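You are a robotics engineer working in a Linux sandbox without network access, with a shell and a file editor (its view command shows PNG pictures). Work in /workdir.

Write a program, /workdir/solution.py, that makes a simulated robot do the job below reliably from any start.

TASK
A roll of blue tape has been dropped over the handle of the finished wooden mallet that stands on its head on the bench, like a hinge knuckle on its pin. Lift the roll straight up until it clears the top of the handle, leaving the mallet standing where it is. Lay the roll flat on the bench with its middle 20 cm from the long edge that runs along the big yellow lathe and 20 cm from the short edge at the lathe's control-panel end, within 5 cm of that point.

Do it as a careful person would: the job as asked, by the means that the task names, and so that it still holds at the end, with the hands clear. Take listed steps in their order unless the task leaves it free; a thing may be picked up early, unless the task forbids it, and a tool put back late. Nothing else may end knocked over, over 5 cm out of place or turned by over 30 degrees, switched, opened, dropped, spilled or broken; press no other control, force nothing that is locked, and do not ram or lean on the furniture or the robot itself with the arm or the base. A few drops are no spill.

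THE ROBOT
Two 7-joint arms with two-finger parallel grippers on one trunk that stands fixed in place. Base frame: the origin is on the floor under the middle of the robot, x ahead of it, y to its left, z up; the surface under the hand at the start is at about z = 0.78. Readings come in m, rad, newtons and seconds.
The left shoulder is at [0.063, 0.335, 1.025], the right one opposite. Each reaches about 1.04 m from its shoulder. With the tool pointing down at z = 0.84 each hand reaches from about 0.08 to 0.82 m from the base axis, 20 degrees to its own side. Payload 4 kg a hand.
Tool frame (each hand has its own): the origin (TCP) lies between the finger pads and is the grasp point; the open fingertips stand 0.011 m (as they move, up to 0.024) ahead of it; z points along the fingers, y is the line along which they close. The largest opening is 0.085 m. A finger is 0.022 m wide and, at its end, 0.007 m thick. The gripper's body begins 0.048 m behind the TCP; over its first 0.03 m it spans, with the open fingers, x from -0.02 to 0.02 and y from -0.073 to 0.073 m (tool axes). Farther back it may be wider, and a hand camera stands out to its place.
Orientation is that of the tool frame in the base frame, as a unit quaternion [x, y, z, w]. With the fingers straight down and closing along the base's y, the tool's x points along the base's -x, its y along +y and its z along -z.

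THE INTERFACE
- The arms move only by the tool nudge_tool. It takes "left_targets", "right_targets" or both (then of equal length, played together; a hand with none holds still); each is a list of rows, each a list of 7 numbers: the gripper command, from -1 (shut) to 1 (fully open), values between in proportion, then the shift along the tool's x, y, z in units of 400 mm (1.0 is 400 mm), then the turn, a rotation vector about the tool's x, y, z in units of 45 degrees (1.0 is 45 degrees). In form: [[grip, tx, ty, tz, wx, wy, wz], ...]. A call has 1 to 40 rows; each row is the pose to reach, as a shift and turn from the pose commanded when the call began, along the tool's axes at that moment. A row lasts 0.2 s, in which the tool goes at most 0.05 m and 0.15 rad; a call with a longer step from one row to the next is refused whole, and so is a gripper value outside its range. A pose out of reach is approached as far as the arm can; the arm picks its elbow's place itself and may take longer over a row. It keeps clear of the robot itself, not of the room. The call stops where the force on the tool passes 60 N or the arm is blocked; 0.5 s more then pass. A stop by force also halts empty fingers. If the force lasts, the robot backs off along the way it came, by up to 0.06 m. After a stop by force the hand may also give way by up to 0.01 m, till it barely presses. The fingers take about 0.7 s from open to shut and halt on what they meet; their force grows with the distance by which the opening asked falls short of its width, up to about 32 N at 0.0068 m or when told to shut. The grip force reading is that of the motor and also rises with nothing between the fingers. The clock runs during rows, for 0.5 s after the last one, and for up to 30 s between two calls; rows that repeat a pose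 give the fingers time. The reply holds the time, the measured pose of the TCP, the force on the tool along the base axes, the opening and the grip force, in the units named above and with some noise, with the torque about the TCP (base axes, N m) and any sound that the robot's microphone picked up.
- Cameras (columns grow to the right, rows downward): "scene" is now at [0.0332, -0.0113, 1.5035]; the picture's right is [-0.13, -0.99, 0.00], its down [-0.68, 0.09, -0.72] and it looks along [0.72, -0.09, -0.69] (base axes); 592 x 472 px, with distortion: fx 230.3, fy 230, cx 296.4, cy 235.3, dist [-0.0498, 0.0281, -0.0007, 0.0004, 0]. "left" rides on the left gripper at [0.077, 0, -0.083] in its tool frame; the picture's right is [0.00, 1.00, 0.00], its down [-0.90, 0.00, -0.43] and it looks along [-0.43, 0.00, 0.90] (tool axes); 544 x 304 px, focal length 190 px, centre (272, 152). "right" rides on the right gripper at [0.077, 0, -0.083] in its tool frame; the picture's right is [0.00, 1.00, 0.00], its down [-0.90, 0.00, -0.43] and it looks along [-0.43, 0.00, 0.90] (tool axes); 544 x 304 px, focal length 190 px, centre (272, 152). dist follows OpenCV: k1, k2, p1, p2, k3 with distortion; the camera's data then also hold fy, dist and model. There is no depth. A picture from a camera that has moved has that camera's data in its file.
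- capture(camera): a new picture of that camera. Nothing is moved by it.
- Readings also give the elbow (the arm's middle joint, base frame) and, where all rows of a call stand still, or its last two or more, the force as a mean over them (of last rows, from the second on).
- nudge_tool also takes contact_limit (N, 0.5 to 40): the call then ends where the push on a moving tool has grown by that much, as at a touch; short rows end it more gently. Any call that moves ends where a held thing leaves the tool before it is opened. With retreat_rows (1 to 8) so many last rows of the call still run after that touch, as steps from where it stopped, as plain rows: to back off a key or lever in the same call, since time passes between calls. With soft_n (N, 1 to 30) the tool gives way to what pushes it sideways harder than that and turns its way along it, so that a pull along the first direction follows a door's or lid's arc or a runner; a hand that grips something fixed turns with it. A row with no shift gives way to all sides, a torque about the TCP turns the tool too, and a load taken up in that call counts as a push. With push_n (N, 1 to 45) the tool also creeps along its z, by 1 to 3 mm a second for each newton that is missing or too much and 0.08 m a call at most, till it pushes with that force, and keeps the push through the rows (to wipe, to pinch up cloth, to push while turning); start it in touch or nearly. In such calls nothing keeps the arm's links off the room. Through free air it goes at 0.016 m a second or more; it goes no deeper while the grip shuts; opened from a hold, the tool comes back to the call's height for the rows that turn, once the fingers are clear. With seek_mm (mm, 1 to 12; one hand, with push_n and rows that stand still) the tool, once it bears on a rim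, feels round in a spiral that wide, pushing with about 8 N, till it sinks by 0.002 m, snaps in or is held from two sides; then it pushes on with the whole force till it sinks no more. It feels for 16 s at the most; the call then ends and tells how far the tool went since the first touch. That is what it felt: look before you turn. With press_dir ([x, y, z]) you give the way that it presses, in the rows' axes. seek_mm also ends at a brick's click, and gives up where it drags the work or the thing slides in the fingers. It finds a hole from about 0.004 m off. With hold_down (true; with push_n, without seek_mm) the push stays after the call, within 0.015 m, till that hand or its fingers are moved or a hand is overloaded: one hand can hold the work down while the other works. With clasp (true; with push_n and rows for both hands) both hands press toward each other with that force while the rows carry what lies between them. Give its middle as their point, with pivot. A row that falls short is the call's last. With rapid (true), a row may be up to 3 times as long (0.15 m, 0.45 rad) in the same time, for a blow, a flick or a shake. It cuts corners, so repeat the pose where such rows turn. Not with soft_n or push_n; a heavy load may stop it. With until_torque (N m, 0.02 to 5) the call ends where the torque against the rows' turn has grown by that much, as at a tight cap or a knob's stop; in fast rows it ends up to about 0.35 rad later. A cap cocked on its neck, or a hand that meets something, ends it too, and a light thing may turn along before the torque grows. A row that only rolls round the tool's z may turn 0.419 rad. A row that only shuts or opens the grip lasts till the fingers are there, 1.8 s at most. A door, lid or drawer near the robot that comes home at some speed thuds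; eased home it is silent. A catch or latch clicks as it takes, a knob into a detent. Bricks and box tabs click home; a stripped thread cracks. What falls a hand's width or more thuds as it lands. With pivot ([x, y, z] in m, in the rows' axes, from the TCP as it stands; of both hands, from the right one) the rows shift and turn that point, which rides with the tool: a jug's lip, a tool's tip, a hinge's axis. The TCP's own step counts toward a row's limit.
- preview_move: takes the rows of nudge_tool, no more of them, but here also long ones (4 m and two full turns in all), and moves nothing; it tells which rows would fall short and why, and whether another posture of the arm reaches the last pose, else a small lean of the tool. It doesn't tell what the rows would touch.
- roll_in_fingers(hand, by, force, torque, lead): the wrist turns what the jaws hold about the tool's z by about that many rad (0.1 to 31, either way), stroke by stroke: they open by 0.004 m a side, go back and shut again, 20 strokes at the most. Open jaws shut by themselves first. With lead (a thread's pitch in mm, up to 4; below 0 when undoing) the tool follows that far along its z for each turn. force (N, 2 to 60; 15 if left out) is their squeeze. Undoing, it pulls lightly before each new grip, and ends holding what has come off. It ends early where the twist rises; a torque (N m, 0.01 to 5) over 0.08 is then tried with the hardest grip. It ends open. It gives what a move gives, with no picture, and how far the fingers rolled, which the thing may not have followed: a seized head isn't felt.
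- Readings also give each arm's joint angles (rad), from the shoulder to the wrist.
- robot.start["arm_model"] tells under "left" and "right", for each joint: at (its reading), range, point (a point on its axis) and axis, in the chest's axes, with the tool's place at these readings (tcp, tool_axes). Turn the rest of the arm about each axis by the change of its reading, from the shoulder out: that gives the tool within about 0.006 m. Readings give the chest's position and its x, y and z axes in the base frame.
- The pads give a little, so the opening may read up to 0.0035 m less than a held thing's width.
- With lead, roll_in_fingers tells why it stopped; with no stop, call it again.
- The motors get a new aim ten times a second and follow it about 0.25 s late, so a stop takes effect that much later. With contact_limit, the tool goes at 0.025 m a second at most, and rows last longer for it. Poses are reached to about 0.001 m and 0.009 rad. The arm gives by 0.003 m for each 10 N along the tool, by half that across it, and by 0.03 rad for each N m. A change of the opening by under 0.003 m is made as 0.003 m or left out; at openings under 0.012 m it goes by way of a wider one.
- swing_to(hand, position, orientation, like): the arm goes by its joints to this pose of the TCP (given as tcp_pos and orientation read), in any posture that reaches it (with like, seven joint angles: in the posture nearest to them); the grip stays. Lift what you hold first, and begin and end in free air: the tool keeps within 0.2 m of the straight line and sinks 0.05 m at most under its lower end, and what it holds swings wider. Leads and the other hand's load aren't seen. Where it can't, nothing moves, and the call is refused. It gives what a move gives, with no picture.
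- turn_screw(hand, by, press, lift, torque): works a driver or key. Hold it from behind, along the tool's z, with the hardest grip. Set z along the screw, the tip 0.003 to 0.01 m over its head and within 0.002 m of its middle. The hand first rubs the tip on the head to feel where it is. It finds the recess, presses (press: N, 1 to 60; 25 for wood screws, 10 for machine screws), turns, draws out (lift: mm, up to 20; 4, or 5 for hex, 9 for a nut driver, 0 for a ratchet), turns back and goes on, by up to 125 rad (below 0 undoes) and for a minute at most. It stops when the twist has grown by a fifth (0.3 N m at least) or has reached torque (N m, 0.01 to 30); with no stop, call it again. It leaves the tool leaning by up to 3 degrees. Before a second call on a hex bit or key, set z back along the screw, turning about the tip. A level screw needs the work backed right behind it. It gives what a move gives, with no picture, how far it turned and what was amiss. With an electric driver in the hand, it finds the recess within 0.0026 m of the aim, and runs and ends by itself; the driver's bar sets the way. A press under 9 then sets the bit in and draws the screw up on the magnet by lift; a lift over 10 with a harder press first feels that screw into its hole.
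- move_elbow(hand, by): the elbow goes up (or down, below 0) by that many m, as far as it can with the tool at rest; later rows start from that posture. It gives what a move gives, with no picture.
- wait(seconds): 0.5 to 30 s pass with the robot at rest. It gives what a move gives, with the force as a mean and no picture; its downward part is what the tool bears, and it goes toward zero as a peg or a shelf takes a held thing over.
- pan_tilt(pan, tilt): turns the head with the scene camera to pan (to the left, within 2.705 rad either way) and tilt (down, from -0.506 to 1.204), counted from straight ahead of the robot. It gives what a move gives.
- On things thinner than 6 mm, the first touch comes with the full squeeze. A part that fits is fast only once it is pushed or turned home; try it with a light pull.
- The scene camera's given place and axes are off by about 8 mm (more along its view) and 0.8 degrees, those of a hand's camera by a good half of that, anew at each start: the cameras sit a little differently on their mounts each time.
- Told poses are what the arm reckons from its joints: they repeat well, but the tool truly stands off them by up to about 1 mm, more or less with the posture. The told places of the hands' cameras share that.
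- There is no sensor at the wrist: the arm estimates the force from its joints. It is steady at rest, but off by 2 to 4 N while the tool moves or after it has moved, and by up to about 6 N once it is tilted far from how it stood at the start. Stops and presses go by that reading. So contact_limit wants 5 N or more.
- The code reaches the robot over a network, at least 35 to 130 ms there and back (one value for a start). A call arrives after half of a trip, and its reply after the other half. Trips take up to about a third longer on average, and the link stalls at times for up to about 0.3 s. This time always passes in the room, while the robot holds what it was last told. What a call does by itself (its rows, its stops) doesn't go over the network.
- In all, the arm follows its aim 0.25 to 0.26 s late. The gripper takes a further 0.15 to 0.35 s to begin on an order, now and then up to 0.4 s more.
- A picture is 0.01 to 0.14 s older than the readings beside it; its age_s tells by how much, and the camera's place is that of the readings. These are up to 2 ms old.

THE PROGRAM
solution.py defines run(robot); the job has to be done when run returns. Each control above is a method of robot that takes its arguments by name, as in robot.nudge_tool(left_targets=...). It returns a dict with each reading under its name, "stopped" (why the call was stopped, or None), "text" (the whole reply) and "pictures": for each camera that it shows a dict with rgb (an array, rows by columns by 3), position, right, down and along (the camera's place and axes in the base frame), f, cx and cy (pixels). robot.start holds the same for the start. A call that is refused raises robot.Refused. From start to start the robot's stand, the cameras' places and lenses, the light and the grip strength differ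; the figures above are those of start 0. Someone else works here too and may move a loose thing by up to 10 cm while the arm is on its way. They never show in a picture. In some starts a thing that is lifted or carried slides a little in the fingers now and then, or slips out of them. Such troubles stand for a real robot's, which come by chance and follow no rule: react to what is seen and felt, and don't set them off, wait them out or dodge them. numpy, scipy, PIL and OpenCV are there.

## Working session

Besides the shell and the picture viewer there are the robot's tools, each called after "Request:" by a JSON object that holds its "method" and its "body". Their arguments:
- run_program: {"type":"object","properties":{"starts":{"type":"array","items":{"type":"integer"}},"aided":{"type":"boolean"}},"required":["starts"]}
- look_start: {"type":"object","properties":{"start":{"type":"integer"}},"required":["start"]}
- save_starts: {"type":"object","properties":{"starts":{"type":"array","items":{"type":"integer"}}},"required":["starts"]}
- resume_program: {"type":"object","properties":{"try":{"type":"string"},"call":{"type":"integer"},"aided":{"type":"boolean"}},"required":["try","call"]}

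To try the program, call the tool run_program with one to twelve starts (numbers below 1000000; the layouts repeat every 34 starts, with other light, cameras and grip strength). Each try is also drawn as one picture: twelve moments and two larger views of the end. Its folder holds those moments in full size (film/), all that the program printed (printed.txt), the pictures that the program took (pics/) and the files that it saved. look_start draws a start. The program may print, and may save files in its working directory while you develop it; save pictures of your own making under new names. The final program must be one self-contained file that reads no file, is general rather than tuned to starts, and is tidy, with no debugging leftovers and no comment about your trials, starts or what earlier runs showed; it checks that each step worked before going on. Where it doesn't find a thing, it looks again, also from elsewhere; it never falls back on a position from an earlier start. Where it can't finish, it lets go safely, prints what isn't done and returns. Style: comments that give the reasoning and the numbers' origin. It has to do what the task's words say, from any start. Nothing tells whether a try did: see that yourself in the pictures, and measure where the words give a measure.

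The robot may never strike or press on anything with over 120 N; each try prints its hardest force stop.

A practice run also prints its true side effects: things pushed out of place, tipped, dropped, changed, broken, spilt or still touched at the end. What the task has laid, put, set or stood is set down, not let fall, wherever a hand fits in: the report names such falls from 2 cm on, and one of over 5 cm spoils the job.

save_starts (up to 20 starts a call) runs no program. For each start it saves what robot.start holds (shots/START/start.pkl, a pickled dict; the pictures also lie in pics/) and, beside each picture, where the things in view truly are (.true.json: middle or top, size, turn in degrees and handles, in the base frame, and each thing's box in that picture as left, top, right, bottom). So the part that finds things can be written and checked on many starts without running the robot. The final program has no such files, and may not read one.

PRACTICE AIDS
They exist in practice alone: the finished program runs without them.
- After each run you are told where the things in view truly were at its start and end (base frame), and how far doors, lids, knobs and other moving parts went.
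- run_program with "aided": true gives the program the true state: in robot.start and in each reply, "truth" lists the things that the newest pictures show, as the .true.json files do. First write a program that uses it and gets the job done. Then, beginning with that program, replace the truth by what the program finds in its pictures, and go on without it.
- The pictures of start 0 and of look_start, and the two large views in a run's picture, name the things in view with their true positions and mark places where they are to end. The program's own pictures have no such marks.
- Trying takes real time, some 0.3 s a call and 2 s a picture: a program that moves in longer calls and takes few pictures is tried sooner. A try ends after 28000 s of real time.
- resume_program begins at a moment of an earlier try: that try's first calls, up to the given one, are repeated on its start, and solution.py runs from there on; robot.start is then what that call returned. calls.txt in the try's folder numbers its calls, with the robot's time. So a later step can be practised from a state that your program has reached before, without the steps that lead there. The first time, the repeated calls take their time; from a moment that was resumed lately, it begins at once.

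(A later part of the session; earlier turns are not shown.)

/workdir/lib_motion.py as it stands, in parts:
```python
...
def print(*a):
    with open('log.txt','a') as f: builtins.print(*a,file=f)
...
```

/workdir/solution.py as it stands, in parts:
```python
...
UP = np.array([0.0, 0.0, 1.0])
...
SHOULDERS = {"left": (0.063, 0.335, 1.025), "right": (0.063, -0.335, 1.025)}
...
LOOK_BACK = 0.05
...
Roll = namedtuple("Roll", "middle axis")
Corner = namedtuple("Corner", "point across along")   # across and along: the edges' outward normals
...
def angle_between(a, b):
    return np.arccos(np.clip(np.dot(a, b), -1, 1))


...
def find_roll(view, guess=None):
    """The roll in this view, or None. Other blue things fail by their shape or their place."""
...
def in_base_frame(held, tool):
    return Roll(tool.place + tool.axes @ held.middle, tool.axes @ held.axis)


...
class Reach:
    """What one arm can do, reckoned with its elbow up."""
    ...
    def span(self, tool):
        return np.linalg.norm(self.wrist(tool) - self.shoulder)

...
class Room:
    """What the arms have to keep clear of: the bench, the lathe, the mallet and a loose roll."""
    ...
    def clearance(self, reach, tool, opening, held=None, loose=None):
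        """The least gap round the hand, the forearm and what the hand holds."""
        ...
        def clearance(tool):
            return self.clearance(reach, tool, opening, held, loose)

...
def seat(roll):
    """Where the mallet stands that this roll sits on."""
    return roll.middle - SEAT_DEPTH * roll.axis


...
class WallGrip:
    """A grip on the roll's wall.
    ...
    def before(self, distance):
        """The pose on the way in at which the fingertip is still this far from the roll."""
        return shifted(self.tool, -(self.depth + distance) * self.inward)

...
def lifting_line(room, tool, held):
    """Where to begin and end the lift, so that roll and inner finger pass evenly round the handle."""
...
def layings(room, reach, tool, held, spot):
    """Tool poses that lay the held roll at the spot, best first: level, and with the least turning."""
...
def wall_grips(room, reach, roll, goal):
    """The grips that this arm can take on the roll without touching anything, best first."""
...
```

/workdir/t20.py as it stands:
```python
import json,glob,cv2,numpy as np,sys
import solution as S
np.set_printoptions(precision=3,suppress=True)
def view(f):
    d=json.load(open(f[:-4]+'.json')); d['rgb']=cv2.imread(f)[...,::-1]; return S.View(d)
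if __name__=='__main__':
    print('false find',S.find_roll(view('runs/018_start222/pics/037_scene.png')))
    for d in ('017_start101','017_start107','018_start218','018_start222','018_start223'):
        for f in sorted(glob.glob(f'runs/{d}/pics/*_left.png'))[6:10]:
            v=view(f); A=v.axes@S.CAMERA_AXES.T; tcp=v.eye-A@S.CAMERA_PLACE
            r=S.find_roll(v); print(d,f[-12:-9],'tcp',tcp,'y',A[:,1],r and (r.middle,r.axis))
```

Request:
{"method": "run_program", "body": {"starts": [300,301,302,303,304,305,306,307,308,309,310,311]}}

```text
start 300: the program ran to its end; ended at 57 s after 37 calls; force stops 0; side effects: none; picture: runs/024_start300/film.png
truly, at the start (base frame, m): masking tape middle [0.58, -0.02, 0.91], turned -90.0 degrees; turning bench top [0.76, -0.395, 0.78], turned -90.0 degrees; finished carving mallet middle [0.58, -0.02, 0.92], turned -90.0 degrees
truly, at the end (base frame, m): masking tape middle [0.793, 0.028, 0.792], turned -91.0 degrees; turning bench top [0.76, -0.395, 0.78], turned -90.0 degrees; finished carving mallet middle [0.58, -0.02, 0.92], turned -90.0 degrees; tool rest lock lever middle [1.034, -0.05, 0.981], turned to 0.0 degrees (shut 0.0, open 90.0); tool rest middle [1.106, -0.047, 1.098], turned to 0.0 degrees (shut -25.0, open 25.0); tool rest post middle [1.093, -0.05, 0.993], slid to -0.0 (shut -0.024, open 0.025); banjo lock lever middle [1.023, -0.14, 0.895], turned to -0.0 degrees (shut 0.0, open 50.0); stop button middle [1.084, 0.282, 1.085], slid to -0.0 (shut 0.0, open 0.004)
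truly, parts that move: tool rest lock lever turns from 0 (shut) to 90 (open) degrees: 0 at the start, 0 to 0 on the way, 0 at the end; tool rest turns from -25 (shut) to 25 (open) degrees: 0 at the start, 0 to 0 on the way, 0 at the end; tool rest post slides from -24 (shut) to 25 (open) mm: -0 at the start, -0 to -0 on the way, -0 at the end; direction knob turns from -30 (shut) to 30 (open) degrees: -30 at the start, -30 to -30 on the way, -30 at the end; stop button slides from 0 (shut) to 4 (open) mm: -0 at the start, -0 to -0 on the way, -0 at the end; banjo lock lever turns from 0 (shut) to 50 (open) degrees: -0 at the start, -0 to -0 on the way, -0 at the end; caliper leg turns from 0 (shut) to 45 (open) degrees: 0 at the start, 0 to 0 on the way, 0 at the end; left bench drawer slides from 0 (shut) to 340 (open) mm: 0 at the start, 0 to 0 on the way, 0 at the end
The roll lies flat at its place.

start 301: the program ran to its end; ended at 52 s after 37 calls; force stops 0; side effects: none; picture: runs/024_start301/film.png
truly, at the start (base frame, m): masking tape middle [0.58, -0.02, 0.91], turned -90.0 degrees; turning bench top [0.76, -0.395, 0.78], turned -90.0 degrees; finished carving mallet middle [0.58, -0.02, 0.92], turned -90.0 degrees
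truly, at the end (base frame, m): masking tape middle [0.795, 0.031, 0.792], turned -81.0 degrees; turning bench top [0.76, -0.395, 0.78], turned -90.0 degrees; finished carving mallet middle [0.58, -0.02, 0.92], turned -90.0 degrees; tool rest lock lever middle [1.034, -0.05, 0.981], turned to 0.0 degrees (shut 0.0, open 90.0); tool rest middle [1.106, -0.047, 1.098], turned to 0.0 degrees (shut -25.0, open 25.0); tool rest post middle [1.093, -0.05, 0.993], slid to -0.0 (shut -0.024, open 0.025); stop button middle [1.084, 0.282, 1.085], slid to -0.0 (shut 0.0, open 0.004); banjo lock lever middle [1.023, -0.14, 0.895], turned to -0.0 degrees (shut 0.0, open 50.0)
truly, parts that move: tool rest lock lever turns from 0 (shut) to 90 (open) degrees: 0 at the start, 0 to 0 on the way, 0 at the end; tool rest turns from -25 (shut) to 25 (open) degrees: 0 at the start, 0 to 0 on the way, 0 at the end; tool rest post slides from -24 (shut) to 25 (open) mm: -0 at the start, -0 to -0 on the way, -0 at the end; banjo lock lever turns from 0 (shut) to 50 (open) degrees: -0 at the start, -0 to -0 on the way, -0 at the end; caliper leg turns from 0 (shut) to 45 (open) degrees: 0 at the start, 0 to 0 on the way, 0 at the end; left bench drawer slides from 0 (shut) to 340 (open) mm: 0 at the start, 0 to 0 on the way, 0 at the end; tool rest banjo slides from -30 (shut) to 70 (open) mm: -0 at the start, -0 to -0 on the way, -0 at the end; stop button slides from 0 (shut) to 4 (open) mm: -0 at the start, -0 to -0 on the way, -0 at the end
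The roll lies flat at its place.

start 302: the program ran to its end; ended at 53 s after 37 calls; force stops 0; side effects: none; picture: runs/024_start302/film.png
truly, at the start (base frame, m): masking tape middle [0.58, -0.02, 0.91], turned -90.0 degrees; turning bench top [0.76, -0.395, 0.78], turned -90.0 degrees; finished carving mallet middle [0.58, -0.02, 0.92], turned -90.0 degrees
truly, at the end (base frame, m): masking tape middle [0.794, 0.026, 0.792], turned -90.0 degrees; turning bench top [0.76, -0.395, 0.78], turned -90.0 degrees; finished carving mallet middle [0.58, -0.02, 0.92], turned -90.0 degrees; tool rest lock lever middle [1.034, -0.05, 0.981], turned to 0.0 degrees (shut 0.0, open 90.0); tool rest middle [1.106, -0.047, 1.098], turned to 0.0 degrees (shut -25.0, open 25.0); tool rest post middle [1.093, -0.05, 0.993], slid to -0.0 (shut -0.024, open 0.025); direction knob middle [1.068, 0.292, 1.187], turned to -30.0 degrees (shut -30.0, open 30.0); banjo lock lever middle [1.023, -0.14, 0.895], turned to -0.0 degrees (shut 0.0, open 50.0); stop button middle [1.084, 0.282, 1.085], slid to -0.0 (shut 0.0, open 0.004)
truly, parts that move: tool rest lock lever turns from 0 (shut) to 90 (open) degrees: 0 at the start, 0 to 0 on the way, 0 at the end; tool rest turns from -25 (shut) to 25 (open) degrees: 0 at the start, 0 to 0 on the way, 0 at the end; tool rest post slides from -24 (shut) to 25 (open) mm: -0 at the start, -0 to -0 on the way, -0 at the end; direction knob turns from -30 (shut) to 30 (open) degrees: -30 at the start, -30 to -30 on the way, -30 at the end; stop button slides from 0 (shut) to 4 (open) mm: -0 at the start, -0 to -0 on the way, -0 at the end; banjo lock lever turns from 0 (shut) to 50 (open) degrees: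 -0 at the start, -0 to -0 on the way, -0 at the end; start button slides from 0 (shut) to 4 (open) mm: -0 at the start, -0 to -0 on the way, -0 at the end; caliper leg turns from 0 (shut) to 45 (open) degrees: 0 at the start, 0 to 0 on the way, 0 at the end
The roll lies flat at its place.

start 303: the program ran to its end; ended at 69 s after 47 calls; force stops 0; side effects: none; picture: runs/024_start303/film.png
truly, at the start (base frame, m): masking tape middle [0.58, -0.02, 0.91], turned -90.0 degrees; turning bench top [0.76, -0.395, 0.78], turned -90.0 degrees; finished carving mallet middle [0.58, -0.02, 0.92], turned -90.0 degrees
truly, at the end (base frame, m): masking tape middle [0.795, 0.026, 0.792], turned -80.0 degrees; turning bench top [0.76, -0.395, 0.78], turned -90.0 degrees; finished carving mallet middle [0.581, -0.02, 0.92], turned -91.0 degrees; tool rest lock lever middle [1.034, -0.05, 0.981], turned to 0.0 degrees (shut 0.0, open 90.0); tool rest middle [1.106, -0.047, 1.098], turned to -0.0 degrees (shut -25.0, open 25.0); tool rest post middle [1.093, -0.05, 0.993], slid to -0.0 (shut -0.024, open 0.025); stop button middle [1.084, 0.282, 1.085], slid to -0.0 (shut 0.0, open 0.004); banjo lock lever middle [1.023, -0.14, 0.895], turned to -0.0 degrees (shut 0.0, open 50.0)
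truly, parts that move: tool rest lock lever turns from 0 (shut) to 90 (open) degrees: 0 at the start, 0 to 0 on the way, 0 at the end; tool rest turns from -25 (shut) to 25 (open) degrees: 0 at the start, 0 to 0 on the way, -0 at the end; tool rest post slides from -24 (shut) to 25 (open) mm: -0 at the start, -0 to -0 on the way, -0 at the end; banjo lock lever turns from 0 (shut) to 50 (open) degrees: -0 at the start, -0 to -0 on the way, -0 at the end; caliper leg turns from 0 (shut) to 45 (open) degrees: 0 at the start, 0 to 0 on the way, 0 at the end; left bench drawer slides from 0 (shut) to 340 (open) mm: 0 at the start, 0 to 0 on the way, 0 at the end; tool rest banjo slides from -30 (shut) to 70 (open) mm: -0 at the start, -0 to -0 on the way, -0 at the end; stop button slides from 0 (shut) to 4 (open) mm: -0 at the start, -0 to -0 on the way, -0 at the end
The roll has slipped from the fingers; looking for it.
The roll lies flat at its place.

start 304: the program ran to its end; ended at 56 s after 37 calls; force stops 0; side effects: none; picture: runs/024_start304/film.png
truly, at the start (base frame, m): masking tape middle [0.58, -0.02, 0.91], turned -90.0 degrees; turning bench top [0.76, -0.395, 0.78], turned -90.0 degrees; finished carving mallet middle [0.58, -0.02, 0.92], turned -90.0 degrees
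truly, at the end (base frame, m): masking tape middle [0.794, 0.03, 0.793], turned -93.0 degrees; turning bench top [0.76, -0.395, 0.78], turned -90.0 degrees; finished carving mallet middle [0.58, -0.02, 0.92], turned -90.0 degrees; tool rest lock lever middle [1.034, -0.05, 0.981], turned to 0.0 degrees (shut 0.0, open 90.0); tool rest middle [1.106, -0.047, 1.098], turned to -0.0 degrees (shut -25.0, open 25.0); tool rest post middle [1.093, -0.05, 0.993], slid to -0.0 (shut -0.024, open 0.025); stop button middle [1.084, 0.282, 1.085], slid to -0.0 (shut 0.0, open 0.004); banjo lock lever middle [1.023, -0.14, 0.895], turned to -0.0 degrees (shut 0.0, open 50.0)
truly, parts that move: tool rest lock lever turns from 0 (shut) to 90 (open) degrees: 0 at the start, 0 to 0 on the way, 0 at the end; tool rest turns from -25 (shut) to 25 (open) degrees: 0 at the start, 0 to 0 on the way, -0 at the end; tool rest post slides from -24 (shut) to 25 (open) mm: -0 at the start, -0 to -0 on the way, -0 at the end; direction knob turns from -30 (shut) to 30 (open) degrees: -30 at the start, -30 to -30 on the way, -30 at the end; stop button slides from 0 (shut) to 4 (open) mm: -0 at the start, -0 to -0 on the way, -0 at the end; banjo lock lever turns from 0 (shut) to 50 (open) degrees: -0 at the start, -0 to -0 on the way, -0 at the end; caliper leg turns from 0 (shut) to 45 (open) degrees: 0 at the start, 0 to 0 on the way, 0 at the end; left bench drawer slides from 0 (shut) to 340 (open) mm: 0 at the start, 0 to 0 on the way, 0 at the end
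The roll lies flat at its place.

start 305: the program ran to its end; ended at 79 s after 57 calls; force stops 0; side effects: none; picture: runs/024_start305/film.png
truly, at the start (base frame, m): masking tape middle [0.58, -0.02, 0.91], turned -90.0 degrees; turning bench top [0.76, -0.395, 0.78], turned -90.0 degrees; finished carving mallet middle [0.58, -0.02, 0.92], turned -90.0 degrees
truly, at the end (base frame, m): masking tape middle [0.799, 0.028, 0.792], turned -97.0 degrees; turning bench top [0.76, -0.395, 0.78], turned -90.0 degrees; finished carving mallet middle [0.582, -0.022, 0.92], turned -93.0 degrees; tool rest lock lever middle [1.034, -0.05, 0.981], turned to 0.0 degrees (shut 0.0, open 90.0); tool rest middle [1.106, -0.047, 1.098], turned to -0.0 degrees (shut -25.0, open 25.0); tool rest post middle [1.093, -0.05, 0.993], slid to -0.0 (shut -0.024, open 0.025); stop button middle [1.084, 0.282, 1.085], slid to -0.0 (shut 0.0, open 0.004); banjo lock lever middle [1.023, -0.14, 0.895], turned to -0.0 degrees (shut 0.0, open 50.0)
truly, parts that move: tool rest lock lever turns from 0 (shut) to 90 (open) degrees: 0 at the start, 0 to 0 on the way, 0 at the end; tool rest turns from -25 (shut) to 25 (open) degrees: 0 at the start, 0 to 0 on the way, -0 at the end; tool rest post slides from -24 (shut) to 25 (open) mm: -0 at the start, -0 to -0 on the way, -0 at the end; banjo lock lever turns from 0 (shut) to 50 (open) degrees: -0 at the start, -0 to -0 on the way, -0 at the end; caliper leg turns from 0 (shut) to 45 (open) degrees: 0 at the start, 0 to 0 on the way, 0 at the end; left bench drawer slides from 0 (shut) to 340 (open) mm: 0 at the start, 0 to 0 on the way, 0 at the end; tool rest banjo slides from -30 (shut) to 70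 (open) mm: -0 at the start, -0 to -0 on the way, -0 at the end; banjo clamp block slides from -170 (shut) to 130 (open) mm: 0 at the start, 0 to 0 on the way, 0 at the end
The roll has slipped from the fingers; looking for it.
The roll has slipped from the fingers; looking for it.
The roll lies flat at its place.

start 306: the program ran to its end; ended at 57 s after 39 calls; force stops 0; side effects: none; picture: runs/024_start306/film.png
truly, at the start (base frame, m): masking tape middle [0.53, -0.07, 0.91], turned -90.0 degrees; turning bench top [0.71, -0.445, 0.78], turned -90.0 degrees; finished carving mallet middle [0.53, -0.07, 0.92], turned -90.0 degrees
truly, at the end (base frame, m): masking tape middle [0.747, -0.021, 0.792], turned -77.0 degrees; turning bench top [0.71, -0.445, 0.78], turned -90.0 degrees; finished carving mallet middle [0.53, -0.07, 0.92], turned -90.0 degrees; tool rest lock lever middle [0.984, -0.1, 0.981], turned to 0.0 degrees (shut 0.0, open 90.0); tool rest middle [1.056, -0.097, 1.098], turned to 0.0 degrees (shut -25.0, open 25.0); tool rest post middle [1.043, -0.1, 0.993], slid to -0.0 (shut -0.024, open 0.025); stop button middle [1.034, 0.232, 1.085], slid to -0.0 (shut 0.0, open 0.004); banjo lock lever middle [0.973, -0.19, 0.895], turned to -0.0 degrees (shut 0.0, open 50.0); coarse sanding block middle [0.53, -0.54, 0.795], turned -94.0 degrees; centre punch middle [0.517, -0.328, 0.786], turned -86.0 degrees; start button middle [1.034, 0.285, 1.085], slid to -0.0 (shut 0.0, open 0.004)
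truly, parts that move: tool rest lock lever turns from 0 (shut) to 90 (open) degrees: 0 at the start, 0 to 0 on the way, 0 at the end; tool rest turns from -25 (shut) to 25 (open) degrees: 0 at the start, 0 to 0 on the way, 0 at the end; tool rest post slides from -24 (shut) to 25 (open) mm: -0 at the start, -0 to -0 on the way, -0 at the end; banjo lock lever turns from 0 (shut) to 50 (open) degrees: -0 at the start, -0 to -0 on the way, -0 at the end; caliper leg turns from 0 (shut) to 45 (open) degrees: 0 at the start, 0 to 0 on the way, 0 at the end; left bench drawer slides from 0 (shut) to 340 (open) mm: 0 at the start, 0 to 0 on the way, 0 at the end; tool rest banjo slides from -30 (shut) to 70 (open) mm: -0 at the start, -0 to -0 on the way, -0 at the end; stop button slides from 0 (shut) to 4 (open) mm: -0 at the start, -0 to -0 on the way, -0 at the end
The roll lies flat at its place.

start 307: the program ran to its end; ended at 53 s after 37 calls; force stops 0; side effects: none; picture: runs/024_start307/film.png
truly, at the start (base frame, m): masking tape middle [0.58, -0.07, 0.91], turned -90.0 degrees; turning bench top [0.76, -0.445, 0.78], turned -90.0 degrees; finished carving mallet middle [0.58, -0.07, 0.92], turned -90.0 degrees; centre punch middle [0.567, -0.328, 0.786], turned -86.0 degrees
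truly, at the end (base frame, m): masking tape middle [0.797, -0.022, 0.792], turned -58.0 degrees; turning bench top [0.76, -0.445, 0.78], turned -90.0 degrees; finished carving mallet middle [0.58, -0.07, 0.92], turned -90.0 degrees; tool rest lock lever middle [1.034, -0.1, 0.981], turned to 0.0 degrees (shut 0.0, open 90.0); tool rest middle [1.106, -0.097, 1.098], turned to -0.0 degrees (shut -25.0, open 25.0); tool rest post middle [1.093, -0.1, 0.993], slid to -0.0 (shut -0.024, open 0.025); stop button middle [1.084, 0.232, 1.085], slid to -0.0 (shut 0.0, open 0.004); banjo lock lever middle [1.023, -0.19, 0.895], turned to -0.0 degrees (shut 0.0, open 50.0); start button middle [1.084, 0.285, 1.085], slid to -0.0 (shut 0.0, open 0.004)
truly, parts that move: tool rest lock lever turns from 0 (shut) to 90 (open) degrees: 0 at the start, 0 to 0 on the way, 0 at the end; tool rest turns from -25 (shut) to 25 (open) degrees: 0 at the start, 0 to 0 on the way, -0 at the end; tool rest post slides from -24 (shut) to 25 (open) mm: -0 at the start, -0 to -0 on the way, -0 at the end; direction knob turns from -30 (shut) to 30 (open) degrees: -30 at the start, -30 to -30 on the way, -30 at the end; stop button slides from 0 (shut) to 4 (open) mm: -0 at the start, -0 to -0 on the way, -0 at the end; banjo lock lever turns from 0 (shut) to 50 (open) degrees: -0 at the start, -0 to -0 on the way, -0 at the end; belt cover hand nut turns from 0 (shut) to 360 (open) degrees: 0 at the start, 0 to 0 on the way, 0 at the end; caliper leg turns from 0 (shut) to 45 (open) degrees: 0 at the start, 0 to 0 on the way, 0 at the end
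The roll lies flat at its place.

start 308: the program ran to its end; ended at 53 s after 37 calls; force stops 0; side effects: none; picture: runs/024_start308/film.png
truly, at the start (base frame, m): masking tape middle [0.53, -0.02, 0.91], turned -90.0 degrees; turning bench top [0.71, -0.395, 0.78], turned -90.0 degrees; finished carving mallet middle [0.53, -0.02, 0.92], turned -90.0 degrees
truly, at the end (base frame, m): masking tape middle [0.746, 0.029, 0.792], turned -90.0 degrees; turning bench top [0.71, -0.395, 0.78], turned -90.0 degrees; finished carving mallet middle [0.53, -0.02, 0.92], turned -90.0 degrees; tool rest lock lever middle [0.984, -0.05, 0.981], turned to 0.0 degrees (shut 0.0, open 90.0); tool rest middle [1.056, -0.047, 1.098], turned to 0.0 degrees (shut -25.0, open 25.0); tool rest post middle [1.043, -0.05, 0.993], slid to -0.0 (shut -0.024, open 0.025); direction knob middle [1.018, 0.292, 1.187], turned to -30.0 degrees (shut -30.0, open 30.0); stop button middle [1.034, 0.282, 1.085], slid to -0.0 (shut 0.0, open 0.004); banjo lock lever middle [0.973, -0.14, 0.895], turned to -0.0 degrees (shut 0.0, open 50.0); coarse sanding block middle [0.53, -0.49, 0.795], turned -94.0 degrees
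truly, parts that move: tool rest lock lever turns from 0 (shut) to 90 (open) degrees: 0 at the start, 0 to 0 on the way, 0 at the end; tool rest turns from -25 (shut) to 25 (open) degrees: 0 at the start, 0 to 0 on the way, 0 at the end; tool rest post slides from -24 (shut) to 25 (open) mm: -0 at the start, -0 to -0 on the way, -0 at the end; direction knob turns from -30 (shut) to 30 (open) degrees: -30 at the start, -30 to -30 on the way, -30 at the end; stop button slides from 0 (shut) to 4 (open) mm: -0 at the start, -0 to -0 on the way, -0 at the end; banjo lock lever turns from 0 (shut) to 50 (open) degrees: -0 at the start, -0 to -0 on the way, -0 at the end; caliper leg turns from 0 (shut) to 45 (open) degrees: 0 at the start, 0 to 0 on the way, 0 at the end; left bench drawer slides from 0 (shut) to 340 (open) mm: 0 at the start, 0 to 0 on the way, 0 at the end
The roll lies flat at its place.

start 309: the program ran to its end; ended at 55 s after 37 calls; force stops 0; side effects: none; picture: runs/024_start309/film.png
truly, at the start (base frame, m): masking tape middle [0.58, -0.02, 0.91], turned -90.0 degrees; turning bench top [0.76, -0.395, 0.78], turned -90.0 degrees; finished carving mallet middle [0.58, -0.02, 0.92], turned -90.0 degrees
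truly, at the end (base frame, m): masking tape middle [0.801, 0.031, 0.792], turned -82.0 degrees; turning bench top [0.76, -0.395, 0.78], turned -90.0 degrees; finished carving mallet middle [0.58, -0.02, 0.92], turned -90.0 degrees; tool rest lock lever middle [1.034, -0.05, 0.981], turned to 0.0 degrees (shut 0.0, open 90.0); tool rest middle [1.106, -0.047, 1.098], turned to 0.0 degrees (shut -25.0, open 25.0); tool rest post middle [1.093, -0.05, 0.993], slid to -0.0 (shut -0.024, open 0.025); direction knob middle [1.068, 0.292, 1.187], turned to -30.0 degrees (shut -30.0, open 30.0); banjo lock lever middle [1.023, -0.14, 0.895], turned to -0.0 degrees (shut 0.0, open 50.0); stop button middle [1.084, 0.282, 1.085], slid to -0.0 (shut 0.0, open 0.004)
truly, parts that move: tool rest lock lever turns from 0 (shut) to 90 (open) degrees: 0 at the start, 0 to 0 on the way, 0 at the end; tool rest turns from -25 (shut) to 25 (open) degrees: 0 at the start, 0 to 0 on the way, 0 at the end; tool rest post slides from -24 (shut) to 25 (open) mm: -0 at the start, -0 to -0 on the way, -0 at the end; direction knob turns from -30 (shut) to 30 (open) degrees: -30 at the start, -30 to -30 on the way, -30 at the end; stop button slides from 0 (shut) to 4 (open) mm: -0 at the start, -0 to -0 on the way, -0 at the end; banjo lock lever turns from 0 (shut) to 50 (open) degrees: -0 at the start, -0 to -0 on the way, -0 at the end; caliper leg turns from 0 (shut) to 45 (open) degrees: 0 at the start, 0 to 0 on the way, 0 at the end; left bench drawer slides from 0 (shut) to 340 (open) mm: 0 at the start, 0 to 0 on the way, 0 at the end
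The roll lies flat at its place.

start 310: the program ran to its end; ended at 52 s after 37 calls; force stops 0; side effects: none; picture: runs/024_start310/film.png
truly, at the start (base frame, m): masking tape middle [0.53, -0.07, 0.91], turned -90.0 degrees; turning bench top [0.71, -0.445, 0.78], turned -90.0 degrees; finished carving mallet middle [0.53, -0.07, 0.92], turned -90.0 degrees
truly, at the end (base frame, m): masking tape middle [0.751, -0.023, 0.792], turned -67.0 degrees; turning bench top [0.71, -0.445, 0.78], turned -90.0 degrees; finished carving mallet middle [0.53, -0.07, 0.92], turned -90.0 degrees; tool rest lock lever middle [0.984, -0.1, 0.981], turned to 0.0 degrees (shut 0.0, open 90.0); tool rest middle [1.056, -0.097, 1.098], turned to -0.0 degrees (shut -25.0, open 25.0); tool rest post middle [1.043, -0.1, 0.993], slid to -0.0 (shut -0.024, open 0.025); stop button middle [1.034, 0.232, 1.085], slid to -0.0 (shut 0.0, open 0.004); banjo lock lever middle [0.973, -0.19, 0.895], turned to -0.0 degrees (shut 0.0, open 50.0); coarse sanding block middle [0.53, -0.54, 0.795], turned -94.0 degrees; start button middle [1.034, 0.285, 1.085], slid to -0.0 (shut 0.0, open 0.004); centre punch middle [0.517, -0.328, 0.786], turned -86.0 degrees
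truly, parts that move: tool rest lock lever turns from 0 (shut) to 90 (open) degrees: 0 at the start, 0 to 0 on the way, 0 at the end; tool rest turns from -25 (shut) to 25 (open) degrees: 0 at the start, 0 to 0 on the way, -0 at the end; tool rest post slides from -24 (shut) to 25 (open) mm: -0 at the start, -0 to -0 on the way, -0 at the end; direction knob turns from -30 (shut) to 30 (open) degrees: -30 at the start, -30 to -30 on the way, -30 at the end; stop button slides from 0 (shut) to 4 (open) mm: -0 at the start, -0 to -0 on the way, -0 at the end; banjo lock lever turns from 0 (shut) to 50 (open) degrees: -0 at the start, -0 to -0 on the way, -0 at the end; start button slides from 0 (shut) to 4 (open) mm: -0 at the start, -0 to -0 on the way, -0 at the end; caliper leg turns from 0 (shut) to 45 (open) degrees: 0 at the start, 0 to 0 on the way, 0 at the end
The roll lies flat at its place.

start 311: the program ran to its end; ended at 79 s after 58 calls; force stops 0; side effects: none; picture: runs/024_start311/film.png
truly, at the start (base frame, m): masking tape middle [0.58, -0.07, 0.91], turned -90.0 degrees; turning bench top [0.76, -0.445, 0.78], turned -90.0 degrees; finished carving mallet middle [0.58, -0.07, 0.92], turned -90.0 degrees
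truly, at the end (base frame, m): masking tape middle [0.8, -0.021, 0.792], turned -116.0 degrees; turning bench top [0.76, -0.445, 0.78], turned -90.0 degrees; finished carving mallet middle [0.58, -0.071, 0.92], turned -90.0 degrees; tool rest lock lever middle [1.034, -0.1, 0.981], turned to 0.0 degrees (shut 0.0, open 90.0); tool rest middle [1.106, -0.097, 1.098], turned to 0.0 degrees (shut -25.0, open 25.0); tool rest post middle [1.093, -0.1, 0.993], slid to -0.0 (shut -0.024, open 0.025); stop button middle [1.084, 0.232, 1.085], slid to -0.0 (shut 0.0, open 0.004); banjo lock lever middle [1.023, -0.19, 0.895], turned to -0.0 degrees (shut 0.0, open 50.0)
truly, parts that move: tool rest lock lever turns from 0 (shut) to 90 (open) degrees: 0 at the start, 0 to 0 on the way, 0 at the end; tool rest turns from -25 (shut) to 25 (open) degrees: 0 at the start, 0 to 0 on the way, 0 at the end; tool rest post slides from -24 (shut) to 25 (open) mm: -0 at the start, -0 to -0 on the way, -0 at the end; direction knob turns from -30 (shut) to 30 (open) degrees: -30 at the start, -30 to -30 on the way, -30 at the end; stop button slides from 0 (shut) to 4 (open) mm: -0 at the start, -0 to -0 on the way, -0 at the end; banjo lock lever turns from 0 (shut) to 50 (open) degrees: -0 at the start, -0 to -0 on the way, -0 at the end; caliper leg turns from 0 (shut) to 45 (open) degrees: 0 at the start, 0 to 0 on the way, 0 at the end; left bench drawer slides from 0 (shut) to 340 (open) mm: 0 at the start, 0 to 0 on the way, 0 at the end
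The roll lies flat at its place.
```

```bash
cd /workdir && for s in 303 305 311; do echo == $s; cut -c1-150 runs/024_start$s/calls.txt | tail -n +14; done | head -130; cat runs/024_start311/printed.txt
```

```text
== 303
14 28.2 s nudge_tool
15 29.4 s nudge_tool
16 30.6 s nudge_tool
17 32.1 s nudge_tool
18 33.5 s nudge_tool
19 33.6 s capture
20 37.4 s nudge_tool
21 37.5 s capture
22 38.8 s nudge_tool
23 38.9 s capture
24 40.8 s nudge_tool
25 42.0 s nudge_tool
26 43.3 s nudge_tool
27 46.2 s nudge_tool
28 46.3 s capture
29 49.2 s nudge_tool
30 50.7 s nudge_tool
31 50.8 s capture
32 52.1 s nudge_tool
33 53.7 s nudge_tool
34 53.8 s capture
35 56.2 s nudge_tool
36 56.3 s capture
37 57.4 s nudge_tool
38 57.5 s capture
39 59.6 s nudge_tool
40 61.2 s nudge_tool
41 61.3 s capture
42 64.0 s wait
43 64.0 s capture
44 66.7 s wait
45 66.8 s capture
46 69.3 s nudge_tool
47 69.4 s capture
== 305
14 25.9 s nudge_tool
15 27.2 s nudge_tool
16 28.3 s nudge_tool
17 30.6 s nudge_tool
18 32.2 s nudge_tool
19 32.2 s capture
20 36.5 s nudge_tool
21 36.6 s capture
22 37.6 s nudge_tool
23 37.7 s capture
24 39.5 s nudge_tool
25 40.5 s nudge_tool
26 41.6 s nudge_tool
27 44.6 s nudge_tool
28 44.6 s capture
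29 49.2 s nudge_tool
30 50.5 s nudge_tool
31 50.6 s capture
32 54.7 s nudge_tool
33 54.8 s capture
34 56.0 s nudge_tool
35 56.0 s capture
36 58.3 s nudge_tool
37 60.0 s nudge_tool
38 61.4 s nudge_tool
39 61.4 s capture
40 62.5 s nudge_tool
41 62.6 s capture
42 63.6 s nudge_tool
43 65.2 s nudge_tool
44 65.2 s capture
45 67.3 s nudge_tool
46 67.3 s capture
47 68.2 s nudge_tool
48 68.3 s capture
49 70.3 s nudge_tool
50 71.9 s nudge_tool
51 72.0 s capture
52 74.6 s wait
53 74.6 s capture
54 77.2 s wait
55 77.3 s capture
56 79.1 s nudge_tool
57 79.2 s capture
== 311
14 24.9 s nudge_tool
15 26.1 s nudge_tool
16 27.3 s nudge_tool
17 30.1 s nudge_tool
18 30.2 s capture
19 34.0 s nudge_tool
20 35.5 s nudge_tool
21 35.6 s capture
22 36.7 s nudge_tool
23 38.3 s nudge_tool
24 38.4 s capture
25 41.5 s nudge_tool
26 41.6 s capture
27 43.1 s nudge_tool
28 43.2 s capture
29 44.5 s nudge_tool
30 46.1 s nudge_tool
31 46.2 s capture
32 46.4 s capture
33 48.6 s nudge_tool
34 48.7 s capture
35 50.3 s nudge_tool
36 50.4 s capture
37 52.6 s nudge_tool
38 55.2 s nudge_tool
39 56.7 s nudge_tool
40 56.8 s capture
41 58.9 s nudge_tool
42 59.0 s capture
43 61.0 s nudge_tool
44 62.9 s nudge_tool
45 63.0 s capture
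46 65.0 s nudge_tool
47 65.1 s capture
48 66.0 s nudge_tool
49 66.1 s capture
50 68.5 s nudge_tool
51 70.3 s nudge_tool
52 70.4 s capture
53 73.1 s wait
54 73.2 s capture
55 75.8 s wait
56 76.0 s capture
57 78.8 s nudge_tool
58 78.9 s capture
The roll lies flat at its place.
```

View /workdir/runs/024_start311/film.png

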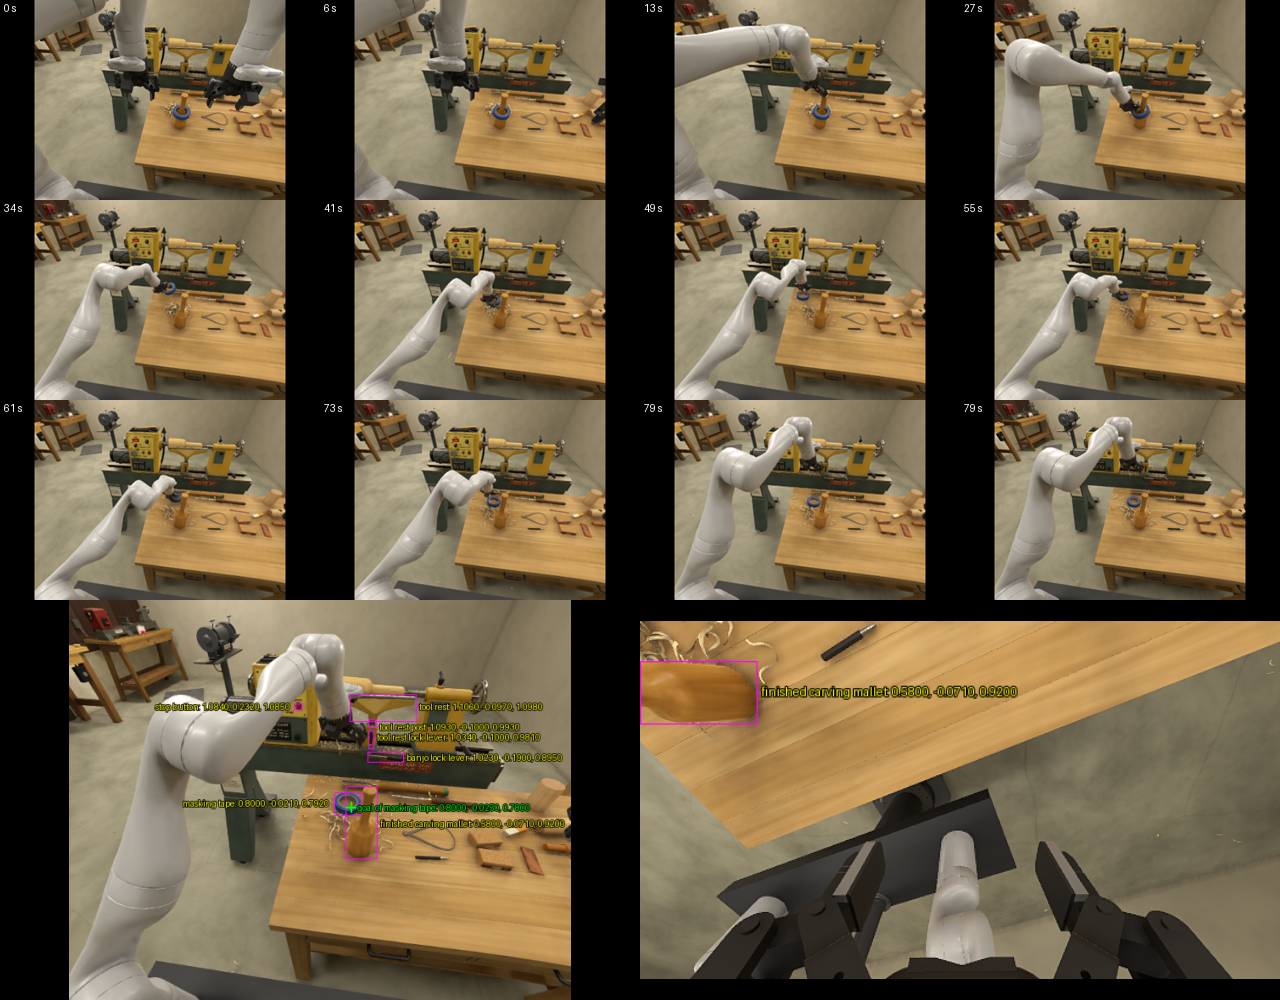

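```bash
cd /workdir && ls runs/024_start311/pics | grep png | tr '\n' ' '; python - <<'EOF'
import glob,cv2,numpy as np
fs=sorted(glob.glob('runs/024_start311/pics/*left*.png'))
print(len(fs))
sel=fs[6:15]
ims=[]
for f in sel:
    im=cv2.imread(f); cv2.putText(im,f.split('/')[-1],(5,20),0,0.7,(0,255,0),2); ims.append(im)
while len(ims)%3: ims.append(ims[0]*0)
cv2.imwrite('m311.png',np.vstack([np.hstack(ims[i:i+3]) for i in range(0,len(ims),3)]))
EOF
```

```text
000_left.png 000_right.png 000_scene.png 007_left.png 009_left.png 010_left.png 011_left.png 014_left.png 016_left.png 022_left.png 026_left.png 029_left.png 032_left.png 034_left.png 037_left.png 038_left.png 041_left.png 043_left.png 048_left.png 050_left.png 054_left.png 056_left.png 058_left.png 062_left.png 065_left.png 067_left.png 070_left.png 25
```

View /workdir/m311.png

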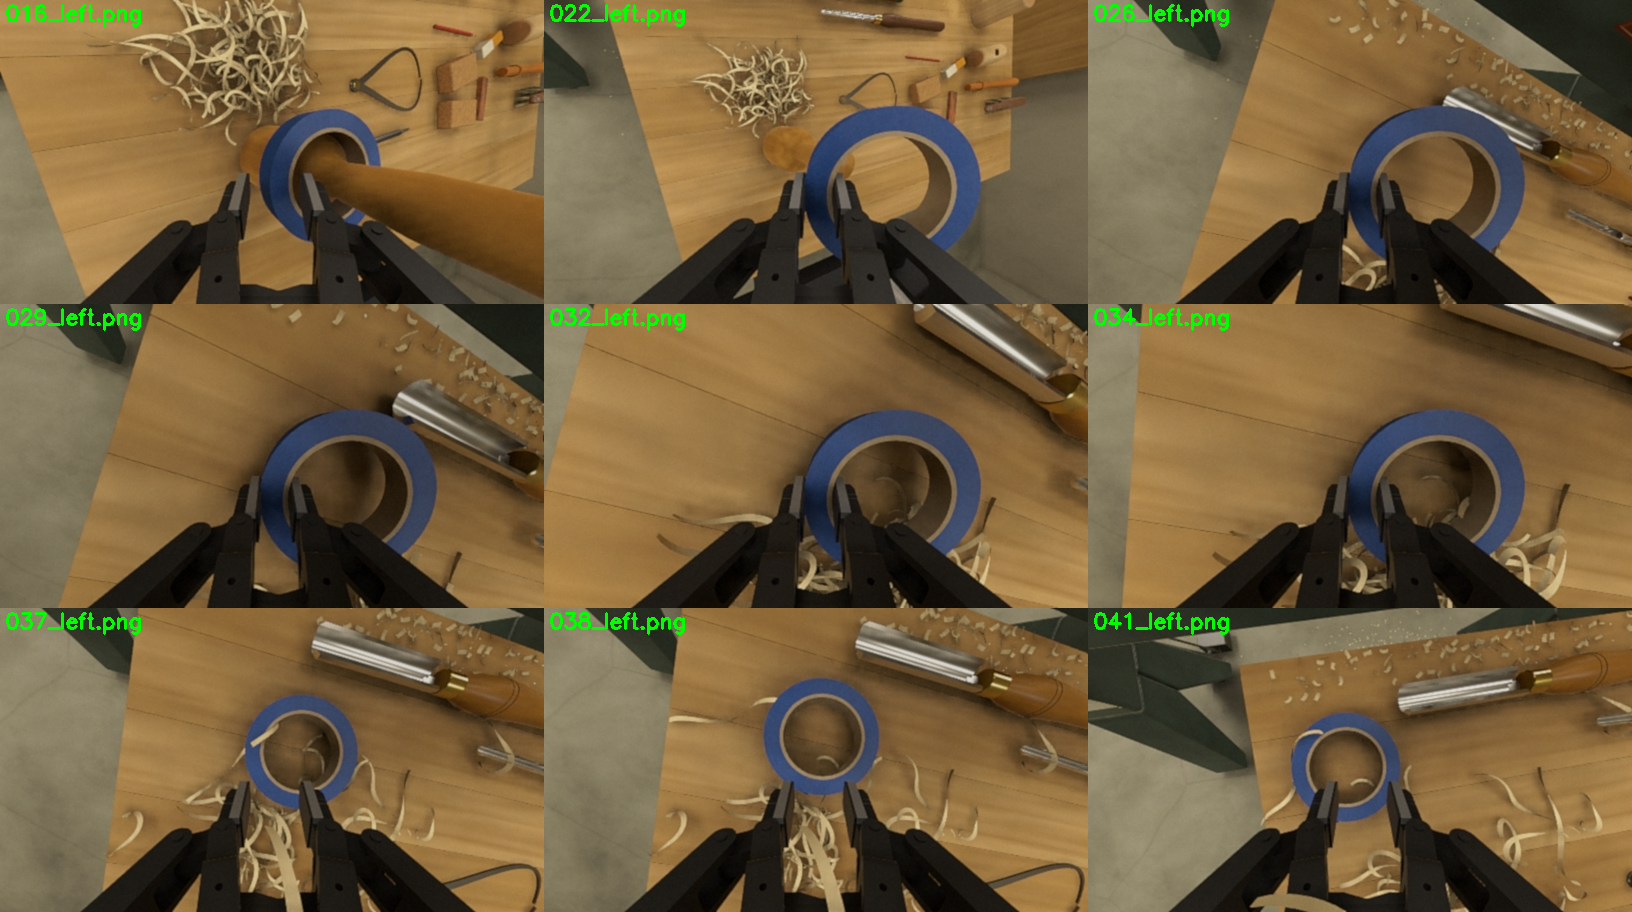

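```bash
cd /workdir && grep -h landings runs/02[0-2]*/log.txt | cut -c1-110 | head -20; python - <<'EOF'
import json,glob,numpy as np
from solution import *
np.set_printoptions(precision=3,suppress=True)
import t20
for d in ['runs/024_start311','runs/024_start307','runs/024_start300']+glob.glob('runs/*_start109'):
    print(d)
    for f in sorted(glob.glob(d+'/pics/*left.png'))[7:17]:
        r=find_roll(t20.view(f))
        print('  ',f[-12:],r and (r.middle,round(float(np.degrees(angle_between(r.axis,UP))),1),r.axis))
EOF
```

```text
landings [[40.0, 24.0], [40.0, 16.0], [40.0, 32.0], [40.0, 8.0], [40.0, -8.0], [48.0, 56.0], [40.0, 0.0], [48.
landings [[40.0, -8.0], [40.0, 0.0], [40.0, 24.0], [40.0, 16.0], [40.0, 32.0], [40.0, 8.0], [40.0, -16.0], [40
landings [[40.0, -8.0], [40.0, 0.0], [48.0, 56.0], [48.0, 48.0], [48.0, 64.0], [40.0, 8.0], [48.0, 40.0], [40.
landings [[40.0, -8.0], [40.0, -16.0], [40.0, 0.0], [48.0, 40.0], [48.0, 48.0], [48.0, 56.0], [48.0, 0.0], [48
landings [[40.0, 0.0], [40.0, -8.0], [40.0, 8.0], [40.0, -16.0], [40.0, 16.0], [40.0, 24.0], [40.0, 32.0], [40
landings [[48.0, 40.0], [40.0, 24.0], [56.0, 56.0], [40.0, 32.0], [48.0, 32.0], [48.0, 48.0], [40.0, 16.0], [4
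landings [[40.0, 0.0], [40.0, -8.0], [40.0, 8.0], [40.0, 16.0], [40.0, 24.0], [40.0, 32.0], [40.0, 40.0], [48.
landings [[40.0, -8.0], [40.0, 0.0], [40.0, 16.0], [40.0, 24.0], [40.0, -16.0], [40.0, 8.0], [40.0, 32.0], [40
landings [[48.0, 40.0], [48.0, 32.0], [48.0, 24.0], [56.0, 56.0], [48.0, 0.0], [48.0, 48.0], [48.0, 16.0], [56
landings [[48.0, 40.0], [48.0, 48.0], [48.0, 32.0], [56.0, 56.0], [48.0, 56.0], [48.0, 64.0], [40.0, 48.0], [4
landings [[40.0, 0.0], [40.0, -8.0], [40.0, 8.0], [40.0, 32.0], [40.0, 16.0], [40.0, 24.0], [40.0, 40.0], [48.
landings [[40.0, 40.0], [40.0, 0.0], [40.0, 32.0], [40.0, 24.0], [40.0, 48.0], [40.0, 8.0], [40.0, 16.0], [40.
landings [[40.0, 32.0], [40.0, 24.0], [40.0, 40.0], [40.0, 48.0], [48.0, 40.0], [48.0, 48.0], [40.0, -8.0], [4
landings [[40.0, -8.0], [48.0, 48.0], [48.0, 40.0], [56.0, 56.0], [48.0, 56.0], [48.0, 64.0], [40.0, 0.0], [48
landings [[48.0, 48.0], [48.0, 40.0], [48.0, 56.0], [48.0, 32.0], [48.0, 64.0], [56.0, 56.0], [40.0, 32.0], [4
landings [[40.0, 16.0], [40.0, 24.0], [40.0, 32.0], [40.0, 8.0], [40.0, 0.0], [40.0, 40.0], [48.0, 56.0], [40.
landings [[40.0, 8.0], [40.0, 0.0], [40.0, -8.0], [40.0, 16.0], [40.0, 24.0], [40.0, 32.0], [48.0, 48.0], [40.
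landings [[40.0, -8.0], [40.0, 8.0], [40.0, 0.0], [40.0, 16.0], [40.0, 24.0], [48.0, 0.0], [48.0, 40.0], [48.0
landings [[40.0, 24.0], [40.0, 16.0], [40.0, -8.0], [48.0, 40.0], [40.0, 32.0], [40.0, 40.0], [48.0, 0.0], [48
landings [[40.0, -8.0], [40.0, 0.0], [40.0, 8.0], [40.0, 24.0], [40.0, 16.0], [40.0, 32.0], [40.0, 40.0], [48.
runs/024_start311
   022_left.png (array([ 0.575, -0.071,  1.122]), 23.6, array([-0.018,  0.4  ,  0.917]))
   026_left.png (array([0.85 , 0.024, 0.845]), 12.4, array([-0.09 ,  0.195,  0.977]))
   029_left.png (array([0.851, 0.023, 0.799]), 12.2, array([-0.109,  0.182,  0.977]))
   032_left.png (array([ 0.801, -0.023,  0.799]), 12.3, array([-0.101,  0.187,  0.977]))
   034_left.png (array([ 0.801, -0.026,  0.793]), 6.1, array([-0.044,  0.096,  0.994]))
   037_left.png (array([ 0.82 , -0.008,  0.797]), 8.0, array([0.119, 0.07 , 0.99 ]))
   038_left.png (array([0.829, 0.018, 0.797]), 8.3, array([0.144, 0.014, 0.989]))
   041_left.png (array([0.868, 0.074, 0.788]), 0.8, array([-0.007, -0.012,  1.   ]))
   043_left.png (array([0.868, 0.075, 0.788]), 0.3, array([-0.004, -0.003,  1.   ]))
   048_left.png (array([0.863, 0.077, 0.832]), 0.6, array([0.009, 0.006, 1.   ]))
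runs/024_start307
   022_left.png (array([ 0.571, -0.062,  1.128]), 23.3, array([-0.03 ,  0.394,  0.919]))
   026_left.png (array([ 0.835, -0.008,  0.851]), 12.5, array([-0.117,  0.182,  0.976]))
   029_left.png (array([ 0.837, -0.008,  0.806]), 11.5, array([-0.133,  0.148,  0.98 ]))
   032_left.png (array([ 0.796, -0.016,  0.806]), 11.6, array([-0.126,  0.156,  0.98 ]))
   034_left.png (array([ 0.793, -0.02 ,  0.803]), 8.2, array([-0.086,  0.114,  0.99 ]))
   037_left.png (array([ 0.795, -0.021,  0.795]), 3.0, array([0.03 , 0.043, 0.999]))
   040_left.png (array([ 0.794, -0.02 ,  0.795]), 2.9, array([0.03 , 0.041, 0.999]))
   042_left.png (array([ 0.794, -0.02 ,  0.795]), 2.9, array([0.028, 0.043, 0.999]))
   045_left.png (array([ 0.793, -0.018,  0.797]), 1.4, array([ 0.024, -0.001,  1.   ]))
runs/024_start300
   022_left.png (array([ 0.575, -0.021,  1.115]), 14.7, array([-0.097,  0.234,  0.967]))
   026_left.png (array([0.842, 0.066, 0.837]), 0.4, array([ 0.004, -0.007,  1.   ]))
   029_left.png (array([0.843, 0.066, 0.793]), 0.8, array([-0.001,  0.013,  1.   ]))
   032_left.png (array([0.795, 0.027, 0.793]), 0.8, array([0.005, 0.013, 1.   ]))
   034_left.png (array([0.795, 0.025, 0.793]), 1.4, array([0.006, 0.023, 1.   ]))
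   037_left.png (array([0.794, 0.027, 0.793]), 1.6, array([0.016, 0.022, 1.   ]))
   040_left.png (array([0.794, 0.027, 0.793]), 1.7, array([0.019, 0.022, 1.   ]))
   042_left.png (array([0.794, 0.027, 0.793]), 1.6, array([0.017, 0.022, 1.   ]))
   045_left.png (array([0.792, 0.025, 0.796]), 2.6, array([0.044, 0.012, 0.999]))
runs/017_start109
   022_left.png (array([ 0.572, -0.013,  1.122]), 23.8, array([-0.361, -0.179,  0.915]))
   025_left.png (array([0.84 , 0.028, 0.846]), 14.0, array([-0.242, -0.023,  0.97 ]))
   028_left.png (array([0.841, 0.028, 0.803]), 14.1, array([-0.243, -0.017,  0.97 ]))
   031_left.png (array([0.799, 0.029, 0.803]), 14.0, array([-0.242, -0.021,  0.97 ]))
   033_left.png (array([0.799, 0.028, 0.799]), 8.9, array([-0.146, -0.052,  0.988]))
   037_left.png (array([0.813, 0.023, 0.791]), 1.2, array([ 0.005, -0.021,  1.   ]))
   039_left.png (array([0.846, 0.017, 0.792]), 0.6, array([ 0.01 , -0.005,  1.   ]))
   040_left.png (array([0.848, 0.017, 0.791]), 0.6, array([-0.01 , -0.005,  1.   ]))
   043_left.png (array([0.852, 0.013, 0.792]), 1.6, array([0.026, 0.01 , 1.   ]))
   045_left.png (array([0.852, 0.013, 0.792]), 2.8, array([0.047, 0.014, 0.999]))
```

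```bash
cd /workdir && cat > t22.py <<'EOF'
import numpy as np,time
from solution import *
np.set_printoptions(precision=3,suppress=True)
reach=Reach(SHOULDERS['left'])
for mx,my in ((.58,-.07),(.58,-.02)):
    roll=Roll(np.array([mx,my,.91]),UP); goal=np.array([mx+.22,my+.045,.78])
    room=Room(Corner(goal+(.2,.2,0),np.array([1.,0,0]),np.array([0,1.,0])),seat(roll))
    g0=next(wall_grips(room,reach,roll,goal)); side,tip,lean,depth,fl=g0.choice
    for L in (20,25,30,35):
      row=[]
      for tp,dp in ((22,.015),(22,.018),(16,.015),(16,.012),(33,.018),(33,.022)):
        g=WallGrip(roll,side,np.radians(tp),np.sign(lean)*np.radians(L),dp,fl)
        row.append(round(1e3*min(room.clearance(reach,t,g.opening) for t in (g.tool,g.before(0),g.before(.02),g.before(LOOK_BACK))),1))
      g=WallGrip(roll,side,tip,np.sign(lean)*np.radians(L),depth,fl)
      low,high=lifting_line(room,g.tool,g.held)
      out=[]
      for off in ((0,0),(.04,-.008),(.048,0),(.048,.048)):
        p=next(layings(room,reach,high,g.held,goal+(*off,0)),None)
        out.append(p and (float(np.degrees(angle_between(in_base_frame(g.held,p).axis,UP)).round()),float(round(reach.span(p),3))))
      print(mx,my,L,[float(x) for x in row],out)
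EOF
python t22.py
```

```text
0.58 -0.07 20 [1.8, 0.4, 0.0, 0.0, 0.0, 0.0] [(0.0, 0.704), (8.0, 0.715), (12.0, 0.713), (4.0, 0.715)]
0.58 -0.07 25 [2.1, 0.4, 0.0, 0.4, 0.0, 0.0] [(0.0, 0.677), (4.0, 0.708), (4.0, 0.712), (0.0, 0.702)]
0.58 -0.07 30 [2.4, 0.3, 1.7, 1.7, 0.0, 0.0] [(0.0, 0.651), (0.0, 0.69), (0.0, 0.694), (0.0, 0.676)]
0.58 -0.07 35 [1.6, 0.2, 1.6, 2.7, 0.0, 0.0] [(0.0, 0.629), (0.0, 0.668), (0.0, 0.672), (0.0, 0.653)]
0.58 -0.02 20 [1.8, 0.4, 0.0, 0.0, 0.0, 0.0] [(0.0, 0.685), (4.0, 0.71), (4.0, 0.714), (0.0, 0.711)]
0.58 -0.02 25 [2.1, 0.4, 0.0, 0.4, 0.0, 0.0] [(0.0, 0.662), (0.0, 0.701), (0.0, 0.705), (0.0, 0.687)]
0.58 -0.02 30 [2.4, 0.3, 1.7, 1.7, 0.0, 0.0] [(0.0, 0.632), (0.0, 0.679), (0.0, 0.683), (0.0, 0.663)]
0.58 -0.02 35 [1.6, 0.2, 1.6, 2.7, 0.0, 0.0] [(0.0, 0.611), (0.0, 0.65), (0.0, 0.664), (0.0, 0.644)]
```

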